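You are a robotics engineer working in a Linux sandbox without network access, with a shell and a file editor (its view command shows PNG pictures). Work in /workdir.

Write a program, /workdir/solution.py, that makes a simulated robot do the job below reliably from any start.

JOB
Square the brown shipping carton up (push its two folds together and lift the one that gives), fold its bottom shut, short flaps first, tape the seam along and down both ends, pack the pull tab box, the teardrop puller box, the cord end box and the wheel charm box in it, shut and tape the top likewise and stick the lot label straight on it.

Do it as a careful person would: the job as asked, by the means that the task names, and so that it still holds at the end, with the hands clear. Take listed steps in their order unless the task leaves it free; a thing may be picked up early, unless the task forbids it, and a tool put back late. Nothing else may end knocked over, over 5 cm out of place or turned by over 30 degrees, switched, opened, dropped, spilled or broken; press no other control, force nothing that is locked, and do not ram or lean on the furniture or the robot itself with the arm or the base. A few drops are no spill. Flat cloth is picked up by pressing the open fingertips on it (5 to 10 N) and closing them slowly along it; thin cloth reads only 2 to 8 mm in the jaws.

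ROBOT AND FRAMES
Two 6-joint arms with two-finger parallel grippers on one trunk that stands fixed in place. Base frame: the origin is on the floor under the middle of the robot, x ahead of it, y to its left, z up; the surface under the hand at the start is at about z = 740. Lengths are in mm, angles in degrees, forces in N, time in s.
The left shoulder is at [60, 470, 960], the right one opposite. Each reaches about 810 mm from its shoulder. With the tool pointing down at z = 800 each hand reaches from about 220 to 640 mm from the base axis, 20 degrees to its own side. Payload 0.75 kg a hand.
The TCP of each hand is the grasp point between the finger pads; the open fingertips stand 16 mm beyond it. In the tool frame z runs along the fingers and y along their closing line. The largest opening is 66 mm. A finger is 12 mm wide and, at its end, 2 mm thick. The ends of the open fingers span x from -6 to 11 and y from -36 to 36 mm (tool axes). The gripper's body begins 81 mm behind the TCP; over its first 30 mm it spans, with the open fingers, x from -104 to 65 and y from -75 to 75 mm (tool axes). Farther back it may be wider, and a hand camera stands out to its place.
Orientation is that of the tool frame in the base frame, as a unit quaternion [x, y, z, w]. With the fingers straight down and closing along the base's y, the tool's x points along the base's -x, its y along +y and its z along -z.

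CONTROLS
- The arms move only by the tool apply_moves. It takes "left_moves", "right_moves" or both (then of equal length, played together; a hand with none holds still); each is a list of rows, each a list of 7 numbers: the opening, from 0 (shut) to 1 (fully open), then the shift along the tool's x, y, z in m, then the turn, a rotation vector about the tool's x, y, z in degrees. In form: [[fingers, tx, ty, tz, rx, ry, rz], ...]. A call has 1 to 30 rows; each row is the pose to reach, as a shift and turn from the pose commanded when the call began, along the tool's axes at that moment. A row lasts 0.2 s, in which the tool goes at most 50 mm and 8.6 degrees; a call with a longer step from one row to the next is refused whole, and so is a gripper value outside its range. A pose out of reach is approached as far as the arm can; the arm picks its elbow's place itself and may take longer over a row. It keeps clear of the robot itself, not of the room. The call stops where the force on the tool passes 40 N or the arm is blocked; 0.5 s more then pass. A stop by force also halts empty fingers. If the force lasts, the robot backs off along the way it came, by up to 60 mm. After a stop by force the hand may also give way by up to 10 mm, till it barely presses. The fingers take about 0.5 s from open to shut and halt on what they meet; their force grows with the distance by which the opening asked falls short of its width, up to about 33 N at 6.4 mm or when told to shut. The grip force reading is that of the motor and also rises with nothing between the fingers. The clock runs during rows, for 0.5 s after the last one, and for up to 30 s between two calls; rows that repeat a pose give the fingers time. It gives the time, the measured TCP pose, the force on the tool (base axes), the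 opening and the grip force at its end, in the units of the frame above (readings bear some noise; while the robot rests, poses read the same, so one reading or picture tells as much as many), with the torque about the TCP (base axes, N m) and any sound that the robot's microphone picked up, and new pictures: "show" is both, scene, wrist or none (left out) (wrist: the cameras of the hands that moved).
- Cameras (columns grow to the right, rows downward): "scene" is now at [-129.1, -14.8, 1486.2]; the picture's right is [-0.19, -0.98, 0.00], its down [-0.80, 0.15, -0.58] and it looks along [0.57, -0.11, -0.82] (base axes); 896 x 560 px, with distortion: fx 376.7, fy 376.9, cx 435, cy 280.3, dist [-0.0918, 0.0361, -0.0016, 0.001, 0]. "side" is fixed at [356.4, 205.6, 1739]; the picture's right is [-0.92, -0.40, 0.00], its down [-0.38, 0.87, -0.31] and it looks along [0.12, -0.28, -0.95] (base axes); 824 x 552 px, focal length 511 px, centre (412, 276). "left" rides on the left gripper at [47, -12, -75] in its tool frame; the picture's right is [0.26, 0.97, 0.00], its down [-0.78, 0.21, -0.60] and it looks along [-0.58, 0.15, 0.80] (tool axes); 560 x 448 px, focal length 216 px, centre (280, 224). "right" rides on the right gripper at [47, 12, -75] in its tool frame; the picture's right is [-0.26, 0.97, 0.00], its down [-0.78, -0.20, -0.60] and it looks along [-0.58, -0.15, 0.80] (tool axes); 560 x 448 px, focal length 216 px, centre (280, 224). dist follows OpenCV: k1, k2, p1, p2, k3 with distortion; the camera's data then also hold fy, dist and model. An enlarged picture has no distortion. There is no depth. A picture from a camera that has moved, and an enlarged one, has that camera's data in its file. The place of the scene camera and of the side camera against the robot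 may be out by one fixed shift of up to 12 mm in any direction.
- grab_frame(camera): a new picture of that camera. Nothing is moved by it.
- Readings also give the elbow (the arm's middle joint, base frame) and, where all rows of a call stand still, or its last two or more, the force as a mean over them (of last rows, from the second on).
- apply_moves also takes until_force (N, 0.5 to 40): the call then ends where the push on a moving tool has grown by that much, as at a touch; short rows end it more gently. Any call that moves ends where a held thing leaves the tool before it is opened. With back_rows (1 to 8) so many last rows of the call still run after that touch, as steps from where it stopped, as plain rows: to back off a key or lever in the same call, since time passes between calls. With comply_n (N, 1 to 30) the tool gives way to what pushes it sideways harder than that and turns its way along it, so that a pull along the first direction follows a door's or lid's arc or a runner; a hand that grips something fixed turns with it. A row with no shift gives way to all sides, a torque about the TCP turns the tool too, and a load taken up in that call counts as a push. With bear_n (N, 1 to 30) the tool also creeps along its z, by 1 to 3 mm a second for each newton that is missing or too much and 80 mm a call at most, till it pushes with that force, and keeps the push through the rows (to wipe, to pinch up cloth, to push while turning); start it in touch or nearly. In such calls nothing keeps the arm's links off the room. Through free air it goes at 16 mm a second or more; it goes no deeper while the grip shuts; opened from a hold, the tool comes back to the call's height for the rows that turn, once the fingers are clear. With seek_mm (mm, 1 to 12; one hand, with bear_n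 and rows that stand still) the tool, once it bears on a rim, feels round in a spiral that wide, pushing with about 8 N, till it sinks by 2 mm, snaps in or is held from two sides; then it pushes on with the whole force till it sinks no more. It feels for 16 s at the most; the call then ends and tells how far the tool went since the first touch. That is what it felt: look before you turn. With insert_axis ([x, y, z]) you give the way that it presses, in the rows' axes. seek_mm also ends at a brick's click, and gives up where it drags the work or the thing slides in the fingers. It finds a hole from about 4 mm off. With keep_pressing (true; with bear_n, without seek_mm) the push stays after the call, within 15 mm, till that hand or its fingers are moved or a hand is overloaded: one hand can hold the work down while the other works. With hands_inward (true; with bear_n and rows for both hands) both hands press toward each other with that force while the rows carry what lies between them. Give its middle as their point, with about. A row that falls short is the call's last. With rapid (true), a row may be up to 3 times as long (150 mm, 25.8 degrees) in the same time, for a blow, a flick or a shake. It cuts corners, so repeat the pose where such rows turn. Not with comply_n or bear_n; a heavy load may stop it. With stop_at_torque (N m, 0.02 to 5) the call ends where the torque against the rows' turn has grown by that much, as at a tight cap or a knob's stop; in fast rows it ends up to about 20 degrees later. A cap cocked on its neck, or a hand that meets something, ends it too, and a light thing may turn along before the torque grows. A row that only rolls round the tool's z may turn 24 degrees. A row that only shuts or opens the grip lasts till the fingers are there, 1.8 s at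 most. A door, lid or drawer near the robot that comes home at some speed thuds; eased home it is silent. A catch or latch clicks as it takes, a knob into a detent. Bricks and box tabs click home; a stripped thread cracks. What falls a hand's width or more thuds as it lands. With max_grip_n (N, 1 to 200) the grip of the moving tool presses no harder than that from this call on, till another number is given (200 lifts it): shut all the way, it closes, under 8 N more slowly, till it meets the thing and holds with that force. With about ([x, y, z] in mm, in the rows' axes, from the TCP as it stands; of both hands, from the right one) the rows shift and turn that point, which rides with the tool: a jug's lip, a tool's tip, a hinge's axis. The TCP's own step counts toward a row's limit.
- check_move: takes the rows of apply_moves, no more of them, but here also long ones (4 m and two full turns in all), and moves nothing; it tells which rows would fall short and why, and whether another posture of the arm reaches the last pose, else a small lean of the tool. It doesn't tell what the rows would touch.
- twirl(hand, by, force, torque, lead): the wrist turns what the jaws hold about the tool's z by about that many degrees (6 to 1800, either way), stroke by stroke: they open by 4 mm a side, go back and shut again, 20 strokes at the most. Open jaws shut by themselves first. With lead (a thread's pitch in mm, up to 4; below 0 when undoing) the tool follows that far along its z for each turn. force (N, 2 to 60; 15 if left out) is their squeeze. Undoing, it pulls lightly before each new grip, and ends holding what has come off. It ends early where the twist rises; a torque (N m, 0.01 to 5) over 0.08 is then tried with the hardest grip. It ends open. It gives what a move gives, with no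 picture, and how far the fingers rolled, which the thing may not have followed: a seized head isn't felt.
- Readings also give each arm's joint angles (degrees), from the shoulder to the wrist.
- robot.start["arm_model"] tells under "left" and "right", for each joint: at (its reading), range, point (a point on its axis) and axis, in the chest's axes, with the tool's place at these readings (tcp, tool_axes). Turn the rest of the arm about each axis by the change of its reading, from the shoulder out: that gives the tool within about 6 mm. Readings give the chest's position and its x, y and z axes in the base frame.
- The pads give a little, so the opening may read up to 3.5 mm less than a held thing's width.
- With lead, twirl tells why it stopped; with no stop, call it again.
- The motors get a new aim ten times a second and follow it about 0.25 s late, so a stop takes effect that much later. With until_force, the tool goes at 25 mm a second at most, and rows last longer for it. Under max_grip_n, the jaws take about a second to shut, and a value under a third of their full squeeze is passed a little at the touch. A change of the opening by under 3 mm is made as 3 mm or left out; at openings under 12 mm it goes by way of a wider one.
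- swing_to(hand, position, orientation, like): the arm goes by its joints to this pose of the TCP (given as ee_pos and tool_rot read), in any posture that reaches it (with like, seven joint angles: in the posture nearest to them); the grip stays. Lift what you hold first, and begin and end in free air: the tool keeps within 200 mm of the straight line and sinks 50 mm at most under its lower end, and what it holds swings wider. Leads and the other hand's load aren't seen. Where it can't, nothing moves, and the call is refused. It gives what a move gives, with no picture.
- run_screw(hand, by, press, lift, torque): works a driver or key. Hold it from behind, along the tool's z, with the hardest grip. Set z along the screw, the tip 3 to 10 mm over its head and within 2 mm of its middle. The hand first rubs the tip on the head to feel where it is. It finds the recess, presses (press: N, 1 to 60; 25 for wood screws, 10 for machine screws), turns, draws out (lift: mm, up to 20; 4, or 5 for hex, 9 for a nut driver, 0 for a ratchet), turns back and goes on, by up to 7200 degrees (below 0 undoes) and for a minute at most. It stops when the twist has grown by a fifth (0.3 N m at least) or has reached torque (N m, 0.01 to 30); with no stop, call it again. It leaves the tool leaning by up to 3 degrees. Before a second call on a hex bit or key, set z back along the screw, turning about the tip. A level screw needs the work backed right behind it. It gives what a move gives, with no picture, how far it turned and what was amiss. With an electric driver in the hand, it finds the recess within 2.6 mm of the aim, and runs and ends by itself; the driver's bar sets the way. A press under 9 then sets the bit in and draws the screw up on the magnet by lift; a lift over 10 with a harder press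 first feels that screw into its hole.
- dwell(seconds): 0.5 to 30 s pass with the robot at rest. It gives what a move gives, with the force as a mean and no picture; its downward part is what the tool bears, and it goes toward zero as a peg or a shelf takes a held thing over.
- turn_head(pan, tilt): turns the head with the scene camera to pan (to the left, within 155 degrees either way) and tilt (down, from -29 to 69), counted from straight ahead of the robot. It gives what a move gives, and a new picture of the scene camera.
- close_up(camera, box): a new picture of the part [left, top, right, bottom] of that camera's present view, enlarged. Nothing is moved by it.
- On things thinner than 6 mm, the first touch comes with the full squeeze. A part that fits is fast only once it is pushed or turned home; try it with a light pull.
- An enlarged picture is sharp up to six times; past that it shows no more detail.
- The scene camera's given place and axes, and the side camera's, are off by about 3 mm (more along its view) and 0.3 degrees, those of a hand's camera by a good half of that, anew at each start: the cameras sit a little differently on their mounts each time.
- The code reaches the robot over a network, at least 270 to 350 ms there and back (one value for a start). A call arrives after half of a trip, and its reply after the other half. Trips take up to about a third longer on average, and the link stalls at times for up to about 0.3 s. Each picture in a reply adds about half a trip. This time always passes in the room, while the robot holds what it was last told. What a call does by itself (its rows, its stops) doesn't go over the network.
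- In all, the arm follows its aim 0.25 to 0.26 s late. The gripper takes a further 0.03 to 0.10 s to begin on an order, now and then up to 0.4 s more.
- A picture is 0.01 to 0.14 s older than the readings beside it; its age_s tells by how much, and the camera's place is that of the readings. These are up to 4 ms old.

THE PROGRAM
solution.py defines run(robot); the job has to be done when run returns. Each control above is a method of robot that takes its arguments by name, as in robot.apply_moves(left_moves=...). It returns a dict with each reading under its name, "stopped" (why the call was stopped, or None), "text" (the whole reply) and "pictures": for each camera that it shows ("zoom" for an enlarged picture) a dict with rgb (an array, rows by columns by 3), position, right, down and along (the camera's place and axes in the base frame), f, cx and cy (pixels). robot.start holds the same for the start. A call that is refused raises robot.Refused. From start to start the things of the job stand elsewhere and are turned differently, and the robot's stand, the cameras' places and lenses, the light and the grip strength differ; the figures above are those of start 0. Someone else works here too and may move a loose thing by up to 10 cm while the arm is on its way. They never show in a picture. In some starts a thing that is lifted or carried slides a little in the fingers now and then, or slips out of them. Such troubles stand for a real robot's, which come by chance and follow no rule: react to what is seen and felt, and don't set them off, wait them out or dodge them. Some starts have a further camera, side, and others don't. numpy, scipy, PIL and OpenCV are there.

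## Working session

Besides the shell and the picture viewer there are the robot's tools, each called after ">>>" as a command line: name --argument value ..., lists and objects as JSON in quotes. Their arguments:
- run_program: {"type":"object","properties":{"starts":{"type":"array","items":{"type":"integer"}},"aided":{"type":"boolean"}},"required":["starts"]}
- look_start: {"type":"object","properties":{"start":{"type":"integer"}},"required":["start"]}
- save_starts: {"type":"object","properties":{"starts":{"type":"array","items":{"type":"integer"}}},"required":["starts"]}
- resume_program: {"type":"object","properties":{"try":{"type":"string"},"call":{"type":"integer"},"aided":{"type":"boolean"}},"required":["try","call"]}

Start 0 reads:
time: 0.0
left_ee_pos: [329.6, 124.2, 1003.3]
left_tool_rot: [0.003, 1.0, 0.005, -0.005]
left_wrist_force: [-0.7, -0.5, 0.9]
left_torque: [0.02, -0.04, -0.02]
left_gripper_width: 66.0
left_gripper_force: 0.1
left_joint angles: [52.0, 16.7, 0.0, 78.6, 0.2, 85.7, 51.6]
left_elbow: [148.1, 356.9, 1230.1]
right_ee_pos: [311.4, -165.6, 1054.9]
right_tool_rot: [-0.002, 1.0, -0.004, -0.006]
right_wrist_force: [0.3, -0.3, -0.7]
right_torque: [0.0, 0.0, 0.01]
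right_gripper_width: 66.0
right_gripper_force: 0.1
right_joint angles: [50.4, 7.4, 0.0, 81.7, 0.2, 91.8, 50.0]
right_elbow: [123.0, -395.2, 1250.0]
chest position: [0.1, 0.0, 960.0]
chest axes: [[1.0, 0.0004, 0.0], [-0.0004, 1.0, 0.0], [0.0, 0.0, 1.0]]
head pan, tilt: [-10.8, 54.7]
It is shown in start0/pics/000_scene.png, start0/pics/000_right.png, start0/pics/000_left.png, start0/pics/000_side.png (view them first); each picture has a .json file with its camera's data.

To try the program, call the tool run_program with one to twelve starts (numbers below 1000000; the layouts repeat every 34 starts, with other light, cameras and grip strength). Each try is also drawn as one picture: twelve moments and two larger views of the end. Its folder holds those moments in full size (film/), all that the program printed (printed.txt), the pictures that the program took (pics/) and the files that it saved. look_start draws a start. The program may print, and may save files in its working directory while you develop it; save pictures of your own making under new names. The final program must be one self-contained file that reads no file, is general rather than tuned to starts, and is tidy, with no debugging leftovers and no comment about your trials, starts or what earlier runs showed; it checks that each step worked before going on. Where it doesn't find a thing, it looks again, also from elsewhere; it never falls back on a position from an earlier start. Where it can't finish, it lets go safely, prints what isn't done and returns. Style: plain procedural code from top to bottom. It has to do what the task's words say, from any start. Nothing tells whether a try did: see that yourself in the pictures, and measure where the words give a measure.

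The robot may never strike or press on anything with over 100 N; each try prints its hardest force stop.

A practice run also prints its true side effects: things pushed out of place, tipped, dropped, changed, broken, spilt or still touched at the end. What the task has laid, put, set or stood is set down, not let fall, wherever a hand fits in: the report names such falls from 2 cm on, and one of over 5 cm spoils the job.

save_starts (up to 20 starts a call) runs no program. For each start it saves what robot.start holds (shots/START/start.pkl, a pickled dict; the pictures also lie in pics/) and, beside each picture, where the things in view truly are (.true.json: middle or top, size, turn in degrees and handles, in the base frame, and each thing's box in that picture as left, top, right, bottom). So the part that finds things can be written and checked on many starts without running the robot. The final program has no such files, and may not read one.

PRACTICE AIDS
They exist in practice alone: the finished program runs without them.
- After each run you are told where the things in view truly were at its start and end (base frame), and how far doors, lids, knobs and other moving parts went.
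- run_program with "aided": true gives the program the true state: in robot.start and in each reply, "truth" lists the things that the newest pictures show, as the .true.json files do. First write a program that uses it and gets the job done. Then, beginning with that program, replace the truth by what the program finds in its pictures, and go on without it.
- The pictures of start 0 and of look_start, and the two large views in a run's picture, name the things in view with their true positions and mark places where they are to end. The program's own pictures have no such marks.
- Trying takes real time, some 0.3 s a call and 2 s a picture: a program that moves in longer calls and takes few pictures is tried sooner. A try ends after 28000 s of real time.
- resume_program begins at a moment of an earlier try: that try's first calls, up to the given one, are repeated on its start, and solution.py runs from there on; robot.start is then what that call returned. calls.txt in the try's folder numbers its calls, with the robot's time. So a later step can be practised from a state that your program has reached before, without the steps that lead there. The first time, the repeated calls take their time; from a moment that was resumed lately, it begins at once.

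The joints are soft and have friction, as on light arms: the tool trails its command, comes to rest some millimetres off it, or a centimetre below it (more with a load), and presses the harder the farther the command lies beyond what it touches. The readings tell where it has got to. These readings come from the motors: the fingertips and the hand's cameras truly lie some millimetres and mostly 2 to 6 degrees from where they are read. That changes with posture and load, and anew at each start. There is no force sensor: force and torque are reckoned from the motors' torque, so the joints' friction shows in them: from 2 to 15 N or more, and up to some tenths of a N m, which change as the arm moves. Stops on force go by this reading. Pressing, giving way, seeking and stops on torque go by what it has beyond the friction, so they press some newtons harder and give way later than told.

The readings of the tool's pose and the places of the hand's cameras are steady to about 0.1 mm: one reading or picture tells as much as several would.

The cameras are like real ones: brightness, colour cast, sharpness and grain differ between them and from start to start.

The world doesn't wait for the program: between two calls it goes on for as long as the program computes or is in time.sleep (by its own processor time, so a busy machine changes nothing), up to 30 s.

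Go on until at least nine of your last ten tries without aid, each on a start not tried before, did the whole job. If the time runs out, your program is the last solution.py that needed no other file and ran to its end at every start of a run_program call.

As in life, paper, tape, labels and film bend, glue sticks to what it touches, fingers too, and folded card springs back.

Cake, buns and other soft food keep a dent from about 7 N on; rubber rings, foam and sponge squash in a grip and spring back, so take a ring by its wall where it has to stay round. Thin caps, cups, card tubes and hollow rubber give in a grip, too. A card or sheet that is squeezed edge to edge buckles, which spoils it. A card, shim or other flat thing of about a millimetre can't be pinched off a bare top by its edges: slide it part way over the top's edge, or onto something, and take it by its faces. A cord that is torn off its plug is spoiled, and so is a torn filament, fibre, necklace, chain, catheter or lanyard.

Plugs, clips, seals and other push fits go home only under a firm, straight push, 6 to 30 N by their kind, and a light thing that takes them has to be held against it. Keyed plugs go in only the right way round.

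```bash
cd /workdir; ls -laR . | head -50; nproc; free -g; python3 -V; python3 -c "import numpy, scipy, cv2, PIL; print(numpy.__version__, scipy.__version__, cv2.__version__, PIL.__version__)"
```

```text
.:
total 16
drwxr-xr-x  4 agent agent 4096 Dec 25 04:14 .
drwxr-xr-x 22 root  root  4096 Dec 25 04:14 ..
drwxr-xr-x  2 agent agent 4096 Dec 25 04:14 pics
drwxr-xr-x  3 agent agent 4096 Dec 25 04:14 start0

./pics:
total 8
drwxr-xr-x 2 agent agent 4096 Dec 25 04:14 .
drwxr-xr-x 4 agent agent 4096 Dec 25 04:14 ..

./start0:
total 12
drwxr-xr-x 3 agent agent 4096 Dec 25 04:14 .
drwxr-xr-x 4 agent agent 4096 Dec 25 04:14 ..
drwxr-xr-x 2 agent agent 4096 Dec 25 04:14 pics

./start0/pics:
total 1988
drwxr-xr-x 2 agent agent   4096 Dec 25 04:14 .
drwxr-xr-x 3 agent agent   4096 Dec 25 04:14 ..
-rw-r--r-- 1 agent agent    195 Jan  1  1970 000_left.json
-rw-r--r-- 1 agent agent 387500 Jan  1  1970 000_left.png
-rw-r--r-- 1 agent agent    197 Jan  1  1970 000_right.json
-rw-r--r-- 1 agent agent 374598 Jan  1  1970 000_right.png
-rw-r--r-- 1 agent agent    274 Jan  1  1970 000_scene.json
-rw-r--r-- 1 agent agent 620388 Jan  1  1970 000_scene.png
-rw-r--r-- 1 agent agent    195 Jan  1  1970 000_side.json
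-rw-r--r-- 1 agent agent 621762 Jan  1  1970 000_side.png
2
               total        used        free      shared  buff/cache   available
Mem:               3           0           3           0           0           3
Swap:              0           0           0
Python 3.13.15
2.3.5 1.16.1 4.12.0 12.3.0
```

View /workdir/start0/pics/000_scene.png

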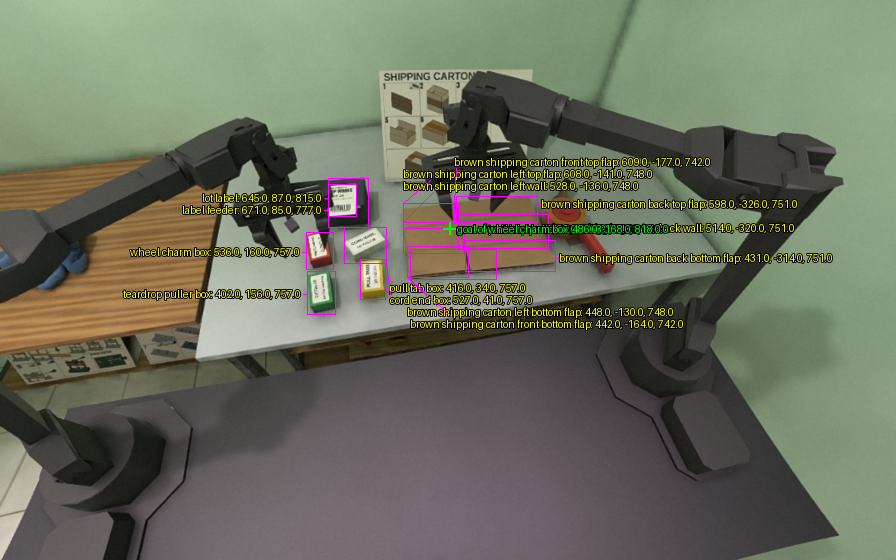

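View /workdir/start0/pics/000_side.png

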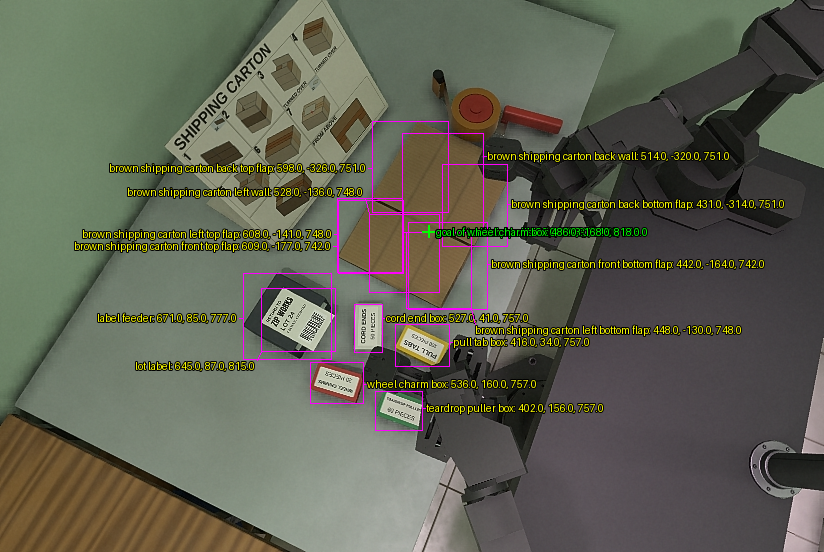

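View /workdir/start0/pics/000_left.png

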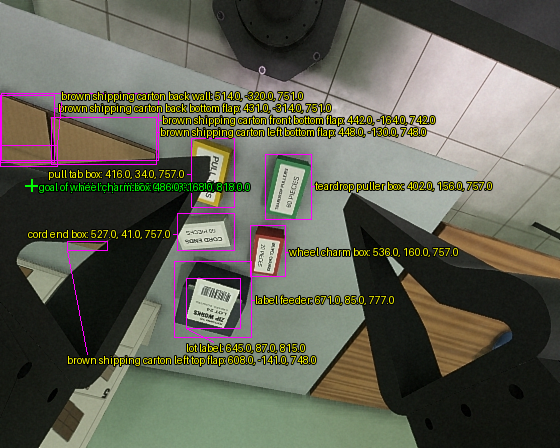

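View /workdir/start0/pics/000_right.png

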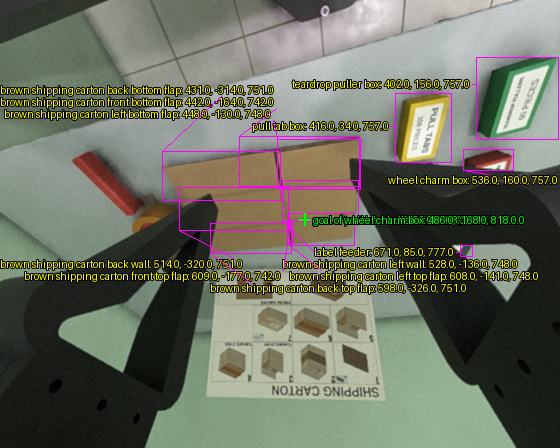

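>>> save_starts --starts '[0,1,2,3,4,5,6,7,8,9,10,11,12,13,14,15,16,17,18,19]'

```text
shots/0: start.pkl, pics/000_scene.true.json, pics/000_right.true.json, pics/000_left.true.json, pics/000_side.true.json
shots/1: start.pkl, pics/000_scene.true.json, pics/000_right.true.json, pics/000_left.true.json, pics/000_side.true.json
shots/2: start.pkl, pics/000_scene.true.json, pics/000_right.true.json, pics/000_left.true.json, pics/000_side.true.json
shots/3: start.pkl, pics/000_scene.true.json, pics/000_right.true.json, pics/000_left.true.json, pics/000_side.true.json
shots/4: start.pkl, pics/000_scene.true.json, pics/000_right.true.json, pics/000_left.true.json, pics/000_side.true.json
shots/5: start.pkl, pics/000_scene.true.json, pics/000_right.true.json, pics/000_left.true.json, pics/000_side.true.json
shots/6: start.pkl, pics/000_scene.true.json, pics/000_right.true.json, pics/000_left.true.json, pics/000_side.true.json
shots/7: start.pkl, pics/000_scene.true.json, pics/000_right.true.json, pics/000_left.true.json, pics/000_side.true.json
shots/8: start.pkl, pics/000_scene.true.json, pics/000_right.true.json, pics/000_left.true.json, pics/000_side.true.json
shots/9: start.pkl, pics/000_scene.true.json, pics/000_right.true.json, pics/000_left.true.json, pics/000_side.true.json
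shots/10: start.pkl, pics/000_scene.true.json, pics/000_right.true.json, pics/000_left.true.json, pics/000_side.true.json
shots/11: start.pkl, pics/000_scene.true.json, pics/000_right.true.json, pics/000_left.true.json, pics/000_side.true.json
shots/12: start.pkl, pics/000_scene.true.json, pics/000_right.true.json, pics/000_left.true.json, pics/000_side.true.json
shots/13: start.pkl, pics/000_scene.true.json, pics/000_right.true.json, pics/000_left.true.json, pics/000_side.true.json
shots/14: start.pkl, pics/000_scene.true.json, pics/000_right.true.json, pics/000_left.true.json, pics/000_side.true.json
shots/15: start.pkl, pics/000_scene.true.json, pics/000_right.true.json, pics/000_left.true.json, pics/000_side.true.json
shots/16: start.pkl, pics/000_scene.true.json, pics/000_right.true.json, pics/000_left.true.json, pics/000_side.true.json
shots/17: start.pkl, pics/000_scene.true.json, pics/000_right.true.json, pics/000_left.true.json, pics/000_side.true.json
shots/18: start.pkl, pics/000_scene.true.json, pics/000_right.true.json, pics/000_left.true.json, pics/000_side.true.json
shots/19: start.pkl, pics/000_scene.true.json, pics/000_right.true.json, pics/000_left.true.json, pics/000_side.true.json
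```

```bash
cd /workdir; ls -R shots/0; for f in start0/pics/*.json; do echo $f; cat $f; echo; done; cat shots/0/pics/*scene*.true.json
```

```text
shots/0:
pics
start.pkl

shots/0/pics:
000_left.json
000_left.png
000_left.true.json
000_right.json
000_right.png
000_right.true.json
000_scene.json
000_scene.png
000_scene.true.json
000_side.json
000_side.png
000_side.true.json
start0/pics/000_left.json
{"position": [283.9, 110.6, 1078.2], "right": [-0.2511, 0.9679, 0.0138], "down": [0.7833, 0.1949, 0.5902], "along": [0.5685, 0.159, -0.8071], "f": 216.1, "cx": 280.0, "cy": 224.0, "age_s": 0.026}
start0/pics/000_right.json
{"position": [265.1, -152.5, 1131.1], "right": [0.2492, 0.9684, -0.0112], "down": [0.7841, -0.195, 0.5892], "along": [0.5684, -0.1557, -0.8079], "f": 216.1, "cx": 280.0, "cy": 224.0, "age_s": 0.05}
start0/pics/000_scene.json
{"position": [-129.1, -14.8, 1486.2], "right": [-0.1862, -0.9825, 0.0], "down": [-0.802, 0.152, -0.5777], "along": [0.5676, -0.1076, -0.8162], "f": 376.7, "cx": 435.0, "cy": 280.3, "fy": 376.9, "dist": [-0.0918, 0.0361, -0.0016, 0.001, 0], "model": "radial", "age_s": 0.034}
start0/pics/000_side.json
{"position": [356.4, 205.6, 1739.0], "right": [-0.9176, -0.3974, 0.0], "down": [-0.3781, 0.873, -0.308], "along": [0.1224, -0.2827, -0.9514], "f": 511.1, "cx": 412.0, "cy": 276.0, "age_s": 0.053}
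{"time_s": 0.0, "things": [{"name": "pull tab box", "centre": [416.0, 34.0, 757.0], "size": [90.0, 52.0, 34.0], "yaw": -2.0, "tilt": 0, "foot_top_z": [740.0, 774.0], "box": [360, 259, 385, 299]}, {"name": "brown shipping carton inside", "top": [486.0, -168.0, 818.0], "size": [208.0, 138.0], "yaw": -94.0}, {"name": "teardrop puller box", "centre": [402.0, 156.0, 757.0], "size": [90.0, 52.0, 34.0], "yaw": -176.0, "tilt": 0, "foot_top_z": [740.0, 774.0], "box": [307, 271, 335, 314]}, {"name": "cord end box", "centre": [527.0, 41.0, 757.0], "size": [90.0, 52.0, 34.0], "yaw": -67.0, "tilt": 0, "foot_top_z": [740.0, 774.0], "box": [344, 227, 386, 263]}, {"name": "wheel charm box", "centre": [536.0, 160.0, 757.0], "size": [90.0, 52.0, 34.0], "yaw": 7.0, "tilt": 0, "foot_top_z": [740.0, 774.0], "box": [306, 232, 333, 269]}, {"name": "lot label", "centre": [645.0, 87.0, 815.0], "size": [76.0, 114.0, 0.0], "yaw": -95.0, "tilt": 0, "foot_top_z": [814.0, 816.0], "box": [328, 184, 356, 216]}, {"name": "brown shipping carton left bottom flap", "centre": [448.0, -130.0, 748.0], "handles": [[417.0, -151.0, 749.0]], "moves": "turns", "axis": [-0.07, -1.0, 0.03], "pivot": [486.0, -133.0, 748.0], "now": 0.0, "shut_open": [90.0, 0.0], "box": [407, 246, 468, 277]}, {"name": "brown shipping carton front bottom flap", "centre": [442.0, -164.0, 742.0], "handles": [[415.0, -127.0, 742.0]], "moves": "turns", "axis": [0.07, 1.0, 0.0], "pivot": [480.0, -167.0, 742.0], "now": 0.0, "shut_open": [90.0, 0.0], "box": [410, 249, 496, 279]}, {"name": "brown shipping carton back bottom flap", "centre": [431.0, -314.0, 751.0], "handles": [[398.0, -347.0, 751.0]], "moves": "turns", "axis": [-0.07, -1.0, 0.0], "pivot": [469.0, -317.0, 751.0], "now": 0.0, "shut_open": [90.0, 0.0], "box": [465, 240, 555, 271]},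 {"name": "brown shipping carton left wall", "centre": [528.0, -136.0, 748.0], "moves": "turns", "axis": [-1.0, 0.07, 0.0], "pivot": [522.0, -210.0, 749.0], "now": 2.0, "shut_open": [90.0, 0.0], "box": [403, 222, 464, 253]}, {"name": "brown shipping carton back wall", "centre": [514.0, -320.0, 751.0], "moves": "turns", "axis": [-1.0, 0.07, 0.0], "pivot": [506.0, -430.0, 749.0], "now": 178.0, "shut_open": [90.0, 0.0], "box": [458, 214, 548, 248]}, {"name": "label feeder", "centre": [671.0, 85.0, 777.0], "size": [120.0, 118.0, 75.0], "yaw": -95.0, "tilt": 0, "foot_top_z": [740.0, 815.0], "box": [328, 178, 368, 227]}, {"name": "brown shipping carton left top flap", "centre": [608.0, -141.0, 748.0], "handles": [[637.0, -144.0, 748.0]], "moves": "turns", "axis": [0.07, 1.0, -0.03], "pivot": [569.0, -139.0, 748.0], "now": 0.0, "shut_open": [90.0, 0.0], "box": [403, 203, 458, 228]}, {"name": "brown shipping carton front top flap", "centre": [609.0, -177.0, 742.0], "handles": [[639.0, -179.0, 742.0]], "moves": "turns", "axis": [-0.07, -1.0, 0.0], "pivot": [571.0, -174.0, 742.0], "now": 0.0, "shut_open": [90.0, 0.0], "box": [454, 204, 459, 222]}, {"name": "brown shipping carton back top flap", "centre": [598.0, -326.0, 751.0], "handles": [[628.0, -328.0, 751.0]], "moves": "turns", "axis": [0.07, 1.0, 0.0], "pivot": [560.0, -323.0, 751.0], "now": 0.0, "shut_open": [90.0, 0.0], "box": [456, 196, 537, 222]}]}
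```

>>> save_starts --starts '[20,21,22,23,24,25,26,27,28,29,30,31,32,33]'

```text
shots/20: start.pkl, pics/000_scene.true.json, pics/000_right.true.json, pics/000_left.true.json, pics/000_side.true.json
shots/21: start.pkl, pics/000_scene.true.json, pics/000_right.true.json, pics/000_left.true.json, pics/000_side.true.json
shots/22: start.pkl, pics/000_scene.true.json, pics/000_right.true.json, pics/000_left.true.json, pics/000_side.true.json
shots/23: start.pkl, pics/000_scene.true.json, pics/000_right.true.json, pics/000_left.true.json, pics/000_side.true.json
shots/24: start.pkl, pics/000_scene.true.json, pics/000_right.true.json, pics/000_left.true.json, pics/000_side.true.json
shots/25: start.pkl, pics/000_scene.true.json, pics/000_right.true.json, pics/000_left.true.json, pics/000_side.true.json
shots/26: start.pkl, pics/000_scene.true.json, pics/000_right.true.json, pics/000_left.true.json, pics/000_side.true.json
shots/27: start.pkl, pics/000_scene.true.json, pics/000_right.true.json, pics/000_left.true.json, pics/000_side.true.json
shots/28: start.pkl, pics/000_scene.true.json, pics/000_right.true.json, pics/000_left.true.json, pics/000_side.true.json
shots/29: start.pkl, pics/000_scene.true.json, pics/000_right.true.json, pics/000_left.true.json, pics/000_side.true.json
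shots/30: start.pkl, pics/000_scene.true.json, pics/000_right.true.json, pics/000_left.true.json, pics/000_side.true.json
shots/31: start.pkl, pics/000_scene.true.json, pics/000_right.true.json, pics/000_left.true.json, pics/000_side.true.json
shots/32: start.pkl, pics/000_scene.true.json, pics/000_right.true.json, pics/000_left.true.json, pics/000_side.true.json
shots/33: start.pkl, pics/000_scene.true.json, pics/000_right.true.json, pics/000_left.true.json, pics/000_side.true.json
```

```bash
cd /workdir; python3 - <<'E'
import json,pickle,pprint
for c in ['scene','side','left','right']:
    d=json.load(open(f'shots/0/pics/000_{c}.true.json'))
    print(c)
    for t in d['things']: print('  ',t)
    if c=='side': break
s=pickle.load(open('shots/0/start.pkl','rb'))
for k,v in s.items():
    if k=='pictures':
        for c,p in v.items(): print(c,{a:(b if a!='rgb' else b.shape) for a,b in p.items()})
    else: print(k, v)
E
```

```text
scene
   {'name': 'pull tab box', 'centre': [416.0, 34.0, 757.0], 'size': [90.0, 52.0, 34.0], 'yaw': -2.0, 'tilt': 0, 'foot_top_z': [740.0, 774.0], 'box': [360, 259, 385, 299]}
   {'name': 'brown shipping carton inside', 'top': [486.0, -168.0, 818.0], 'size': [208.0, 138.0], 'yaw': -94.0}
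   {'name': 'teardrop puller box', 'centre': [402.0, 156.0, 757.0], 'size': [90.0, 52.0, 34.0], 'yaw': -176.0, 'tilt': 0, 'foot_top_z': [740.0, 774.0], 'box': [307, 271, 335, 314]}
   {'name': 'cord end box', 'centre': [527.0, 41.0, 757.0], 'size': [90.0, 52.0, 34.0], 'yaw': -67.0, 'tilt': 0, 'foot_top_z': [740.0, 774.0], 'box': [344, 227, 386, 263]}
   {'name': 'wheel charm box', 'centre': [536.0, 160.0, 757.0], 'size': [90.0, 52.0, 34.0], 'yaw': 7.0, 'tilt': 0, 'foot_top_z': [740.0, 774.0], 'box': [306, 232, 333, 269]}
   {'name': 'lot label', 'centre': [645.0, 87.0, 815.0], 'size': [76.0, 114.0, 0.0], 'yaw': -95.0, 'tilt': 0, 'foot_top_z': [814.0, 816.0], 'box': [328, 184, 356, 216]}
   {'name': 'brown shipping carton left bottom flap', 'centre': [448.0, -130.0, 748.0], 'handles': [[417.0, -151.0, 749.0]], 'moves': 'turns', 'axis': [-0.07, -1.0, 0.03], 'pivot': [486.0, -133.0, 748.0], 'now': 0.0, 'shut_open': [90.0, 0.0], 'box': [407, 246, 468, 277]}
   {'name': 'brown shipping carton front bottom flap', 'centre': [442.0, -164.0, 742.0], 'handles': [[415.0, -127.0, 742.0]], 'moves': 'turns', 'axis': [0.07, 1.0, 0.0], 'pivot': [480.0, -167.0, 742.0], 'now': 0.0, 'shut_open': [90.0, 0.0], 'box': [410, 249, 496, 279]}
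   {'name': 'brown shipping carton back bottom flap', 'centre': [431.0, -314.0, 751.0], 'handles': [[398.0, -347.0, 751.0]], 'moves': 'turns', 'axis': [-0.07, -1.0, 0.0], 'pivot': [469.0, -317.0, 751.0], 'now': 0.0, 'shut_open': [90.0, 0.0], 'box': [465, 240, 555, 271]}
   {'name': 'brown shipping carton left wall', 'centre': [528.0, -136.0, 748.0], 'moves': 'turns', 'axis': [-1.0, 0.07, 0.0], 'pivot': [522.0, -210.0, 749.0], 'now': 2.0, 'shut_open': [90.0, 0.0], 'box': [403, 222, 464, 253]}
   {'name': 'brown shipping carton back wall', 'centre': [514.0, -320.0, 751.0], 'moves': 'turns', 'axis': [-1.0, 0.07, 0.0], 'pivot': [506.0, -430.0, 749.0], 'now': 178.0, 'shut_open': [90.0, 0.0], 'box': [458, 214, 548, 248]}
   {'name': 'label feeder', 'centre': [671.0, 85.0, 777.0], 'size': [120.0, 118.0, 75.0], 'yaw': -95.0, 'tilt': 0, 'foot_top_z': [740.0, 815.0], 'box': [328, 178, 368, 227]}
   {'name': 'brown shipping carton left top flap', 'centre': [608.0, -141.0, 748.0], 'handles': [[637.0, -144.0, 748.0]], 'moves': 'turns', 'axis': [0.07, 1.0, -0.03], 'pivot': [569.0, -139.0, 748.0], 'now': 0.0, 'shut_open': [90.0, 0.0], 'box': [403, 203, 458, 228]}
   {'name': 'brown shipping carton front top flap', 'centre': [609.0, -177.0, 742.0], 'handles': [[639.0, -179.0, 742.0]], 'moves': 'turns', 'axis': [-0.07, -1.0, 0.0], 'pivot': [571.0, -174.0, 742.0], 'now': 0.0, 'shut_open': [90.0, 0.0], 'box': [454, 204, 459, 222]}
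   {'name': 'brown shipping carton back top flap', 'centre': [598.0, -326.0, 751.0], 'handles': [[628.0, -328.0, 751.0]], 'moves': 'turns', 'axis': [0.07, 1.0, 0.0], 'pivot': [560.0, -323.0, 751.0], 'now': 0.0, 'shut_open': [90.0, 0.0], 'box': [456, 196, 537, 222]}
side
   {'name': 'pull tab box', 'centre': [416.0, 34.0, 757.0], 'size': [90.0, 52.0, 34.0], 'yaw': -2.0, 'tilt': 0, 'foot_top_z': [740.0, 774.0], 'box': [395, 324, 449, 366]}
   {'name': 'brown shipping carton inside', 'top': [486.0, -168.0, 818.0], 'size': [208.0, 138.0], 'yaw': -94.0}
   {'name': 'teardrop puller box', 'centre': [402.0, 156.0, 757.0], 'size': [90.0, 52.0, 34.0], 'yaw': -176.0, 'tilt': 0, 'foot_top_z': [740.0, 774.0], 'box': [375, 391, 422, 430]}
   {'name': 'cord end box', 'centre': [527.0, 41.0, 757.0], 'size': [90.0, 52.0, 34.0], 'yaw': -67.0, 'tilt': 0, 'foot_top_z': [740.0, 774.0], 'box': [354, 304, 382, 352]}
   {'name': 'wheel charm box', 'centre': [536.0, 160.0, 757.0], 'size': [90.0, 52.0, 34.0], 'yaw': 7.0, 'tilt': 0, 'foot_top_z': [740.0, 774.0], 'box': [310, 362, 363, 403]}
   {'name': 'lot label', 'centre': [645.0, 87.0, 815.0], 'size': [76.0, 114.0, 0.0], 'yaw': -95.0, 'tilt': 0, 'foot_top_z': [814.0, 816.0], 'box': [261, 288, 335, 351]}
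   {'name': 'brown shipping carton left bottom flap', 'centre': [448.0, -130.0, 748.0], 'handles': [[417.0, -151.0, 749.0]], 'moves': 'turns', 'axis': [-0.07, -1.0, 0.03], 'pivot': [486.0, -133.0, 748.0], 'now': 0.0, 'shut_open': [90.0, 0.0], 'box': [406, 232, 471, 308]}
   {'name': 'brown shipping carton front bottom flap', 'centre': [442.0, -164.0, 742.0], 'handles': [[415.0, -127.0, 742.0]], 'moves': 'turns', 'axis': [0.07, 1.0, 0.0], 'pivot': [480.0, -167.0, 742.0], 'now': 0.0, 'shut_open': [90.0, 0.0], 'box': [408, 222, 487, 309]}
   {'name': 'brown shipping carton back bottom flap', 'centre': [431.0, -314.0, 751.0], 'handles': [[398.0, -347.0, 751.0]], 'moves': 'turns', 'axis': [-0.07, -1.0, 0.0], 'pivot': [469.0, -317.0, 751.0], 'now': 0.0, 'shut_open': [90.0, 0.0], 'box': [442, 164, 507, 246]}
   {'name': 'brown shipping carton left wall', 'centre': [528.0, -136.0, 748.0], 'moves': 'turns', 'axis': [-1.0, 0.07, 0.0], 'pivot': [522.0, -210.0, 749.0], 'now': 2.0, 'shut_open': [90.0, 0.0], 'box': [369, 214, 439, 292]}
   {'name': 'brown shipping carton back wall', 'centre': [514.0, -320.0, 751.0], 'moves': 'turns', 'axis': [-1.0, 0.07, 0.0], 'pivot': [506.0, -430.0, 749.0], 'now': 178.0, 'shut_open': [90.0, 0.0], 'box': [402, 133, 483, 232]}
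   {'name': 'label feeder', 'centre': [671.0, 85.0, 777.0], 'size': [120.0, 118.0, 75.0], 'yaw': -95.0, 'tilt': 0, 'foot_top_z': [740.0, 815.0], 'box': [243, 273, 331, 359]}
   {'name': 'brown shipping carton left top flap', 'centre': [608.0, -141.0, 748.0], 'handles': [[637.0, -144.0, 748.0]], 'moves': 'turns', 'axis': [0.07, 1.0, -0.03], 'pivot': [569.0, -139.0, 748.0], 'now': 0.0, 'shut_open': [90.0, 0.0], 'box': [338, 200, 403, 273]}
   {'name': 'brown shipping carton front top flap', 'centre': [609.0, -177.0, 742.0], 'handles': [[639.0, -179.0, 742.0]], 'moves': 'turns', 'axis': [-0.07, -1.0, 0.0], 'pivot': [571.0, -174.0, 742.0], 'now': 0.0, 'shut_open': [90.0, 0.0], 'box': [337, 198, 402, 272]}
   {'name': 'brown shipping carton back top flap', 'centre': [598.0, -326.0, 751.0], 'handles': [[628.0, -328.0, 751.0]], 'moves': 'turns', 'axis': [0.07, 1.0, 0.0], 'pivot': [560.0, -323.0, 751.0], 'now': 0.0, 'shut_open': [90.0, 0.0], 'box': [372, 121, 448, 212]}
stopped None
text time: 0.0
left_ee_pos: [329.6, 124.2, 1003.3]
left_tool_rot: [0.003, 1.0, 0.005, -0.005]
left_wrist_force: [-0.7, -0.5, 0.9]
left_torque: [0.02, -0.04, -0.02]
left_gripper_width: 66.0
left_gripper_force: 0.1
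left_joint angles: [52.0, 16.7, 0.0, 78.6, 0.2, 85.7, 51.6]
left_elbow: [148.1, 356.9, 1230.1]
right_ee_pos: [311.4, -165.6, 1054.9]
right_tool_rot: [-0.002, 1.0, -0.004, -0.006]
right_wrist_force: [0.3, -0.3, -0.7]
right_torque: [0.0, 0.0, 0.01]
right_gripper_width: 66.0
right_gripper_force: 0.1
right_joint angles: [50.4, 7.4, 0.0, 81.7, 0.2, 91.8, 50.0]
right_elbow: [123.0, -395.2, 1250.0]
chest position: [0.1, 0.0, 960.0]
chest axes: [[1.0, 0.0004, 0.0], [-0.0004, 1.0, 0.0], [0.0, 0.0, 1.0]]
head pan, tilt: [-10.8, 54.7]
time 0.0
left_ee_pos [329.6, 124.2, 1003.3]
left_tool_rot [0.003, 1.0, 0.005, -0.005]
left_wrist_force [-0.7, -0.5, 0.9]
left_torque [0.02, -0.04, -0.02]
left_gripper_width 66.0
left_gripper_force 0.1
left_joint angles [52.0, 16.7, 0.0, 78.6, 0.2, 85.7, 51.6]
left_elbow [148.1, 356.9, 1230.1]
right_ee_pos [311.4, -165.6, 1054.9]
right_tool_rot [-0.002, 1.0, -0.004, -0.006]
right_wrist_force [0.3, -0.3, -0.7]
right_torque [0.0, 0.0, 0.01]
right_gripper_width 66.0
right_gripper_force 0.1
right_joint angles [50.4, 7.4, 0.0, 81.7, 0.2, 91.8, 50.0]
right_elbow [123.0, -395.2, 1250.0]
chest position [0.1, 0.0, 960.0]
chest axes [[1.0, 0.0004, 0.0], [-0.0004, 1.0, 0.0], [0.0, 0.0, 1.0]]
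head pan, tilt [-10.8, 54.7]
scene {'position': array([-129.1,  -14.8, 1486.2]), 'right': array([-0.1862, -0.9825,  0.    ]), 'down': array([-0.802 ,  0.152 , -0.5777]), 'along': array([ 0.5676, -0.1076, -0.8162]), 'f': 376.7, 'cx': 435.0, 'cy': 280.3, 'fy': 376.9, 'dist': array([-0.0918,  0.0361, -0.0016,  0.001 ,  0.    ]), 'model': 'radial', 'age_s': 0.034, 'rgb': (560, 896, 3)}
right {'position': array([ 265.1, -152.5, 1131.1]), 'right': array([ 0.2492,  0.9684, -0.0112]), 'down': array([ 0.7841, -0.195 ,  0.5892]), 'along': array([ 0.5684, -0.1557, -0.8079]), 'f': 216.1, 'cx': 280.0, 'cy': 224.0, 'age_s': 0.05, 'rgb': (448, 560, 3)}
left {'position': array([ 283.9,  110.6, 1078.2]), 'right': array([-0.2511,  0.9679,  0.0138]), 'down': array([0.7833, 0.1949, 0.5902]), 'along': array([ 0.5685,  0.159 , -0.8071]), 'f': 216.1, 'cx': 280.0, 'cy': 224.0, 'age_s': 0.026, 'rgb': (448, 560, 3)}
side {'position': array([ 356.4,  205.6, 1739. ]), 'right': array([-0.9176, -0.3974,  0.    ]), 'down': array([-0.3781,  0.873 , -0.308 ]), 'along': array([ 0.1224, -0.2827, -0.9514]), 'f': 511.1, 'cx': 412.0, 'cy': 276.0, 'age_s': 0.053, 'rgb': (552, 824, 3)}
arm_model {'left': {'at': [51.98, 16.65, 0.0, 78.58, 0.17, 85.66, 51.57], 'range': [[-175.0, 175.0], [-104.0, 70.0], [0.0, 0.0], [2.0, 178.0], [-175.0, 175.0], [-105.0, 126.0], [-175.0, 175.0]], 'point': [[60.0, 470.0, -48.1], [60.0, 470.0, 0.0], [60.0, 470.0, 0.0], [148.1, 357.3, 270.3], [270.8, 200.4, 252.1], [332.1, 121.9, 243.0], [330.8, 123.0, 138.3]], 'axis': [[0.0, 0.0, -1.0], [0.7878, 0.6159, 0.0], [0.0, 0.0, 0.0], [0.7878, 0.6159, 0.0], [-0.6133, 0.7846, 0.0912], [0.7877, 0.6161, -0.0029], [0.0119, -0.0105, 0.9999]], 'slides': [False, False, False, False, False, False, False], 'tcp': [329.8, 124.0, 43.3], 'tool_axes': [[-0.9999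, 0.0061, 0.0112], [0.0062, 0.9999, 0.0104], [-0.0111, 0.0105, -0.9999]]}, 'right': {'at': [50.36, 7.42, 0.0, 81.66, 0.22, 91.77, 49.99], 'range': [[-175.0, 175.0], [-104.0, 70.0], [0.0, 0.0], [2.0, 178.0], [-175.0, 175.0], [-105.0, 126.0], [-175.0, 175.0]], 'point': [[60.0, -470.0, -48.0], [60.0, -470.0, 0.0], [60.0, -470.0, 0.0], [122.4, -394.7, 289.8], [250.0, -240.7, 293.0], [313.8, -163.7, 294.6], [312.5, -164.6, 189.9]], 'axis': [[0.0, 0.0, 1.0], [-0.7701, 0.638, 0.0], [0.0, 0.0, 0.0], [-0.7701, 0.638, 0.0], [0.6379, 0.77, 0.016], [-0.7701, 0.6379, 0.0039], [-0.0126, -0.009, -0.9999]], 'slides': [False, False, False, False, False, False, False], 'tcp': [311.3, -165.5, 94.9], 'tool_axes': [[-0.9999, -0.0057, 0.0118], [-0.0058, 0.9999, -0.0089], [-0.0118, -0.009, -0.9999]]}}
```

```bash
cd /workdir; python3 - <<'E'
import json,pickle,pprint
import numpy as np
for s in range(34):
    T={}
    for c in ['scene','side','left','right']:
        try: d=json.load(open(f'shots/{s}/pics/000_{c}.true.json'))
        except: continue
        for t in d['things']: T[t['name']]=t
    st=pickle.load(open(f'shots/{s}/start.pkl','rb'))
    print(s, 'chest',st['chest position'],st['chest axes'][0], 'head',st['head pan, tilt'], 'cams',list(st['pictures']) if 'pictures' in st else [k for k in st if k in('scene','side')], st['scene']['rgb'].shape, st['scene']['f'], st['left']['rgb'].shape, st['left']['f'])
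    for n,t in T.items():
        if 'flap' in n: continue
        print('    ',n.replace('brown shipping carton','C'),t.get('centre',t.get('top')),t.get('size'),t.get('yaw'),t.get('pivot',''),t.get('now',''))
E
```

```text
Traceback (most recent call last):
  File "<stdin>", line 10, in <module>
KeyError: 'scene'
```

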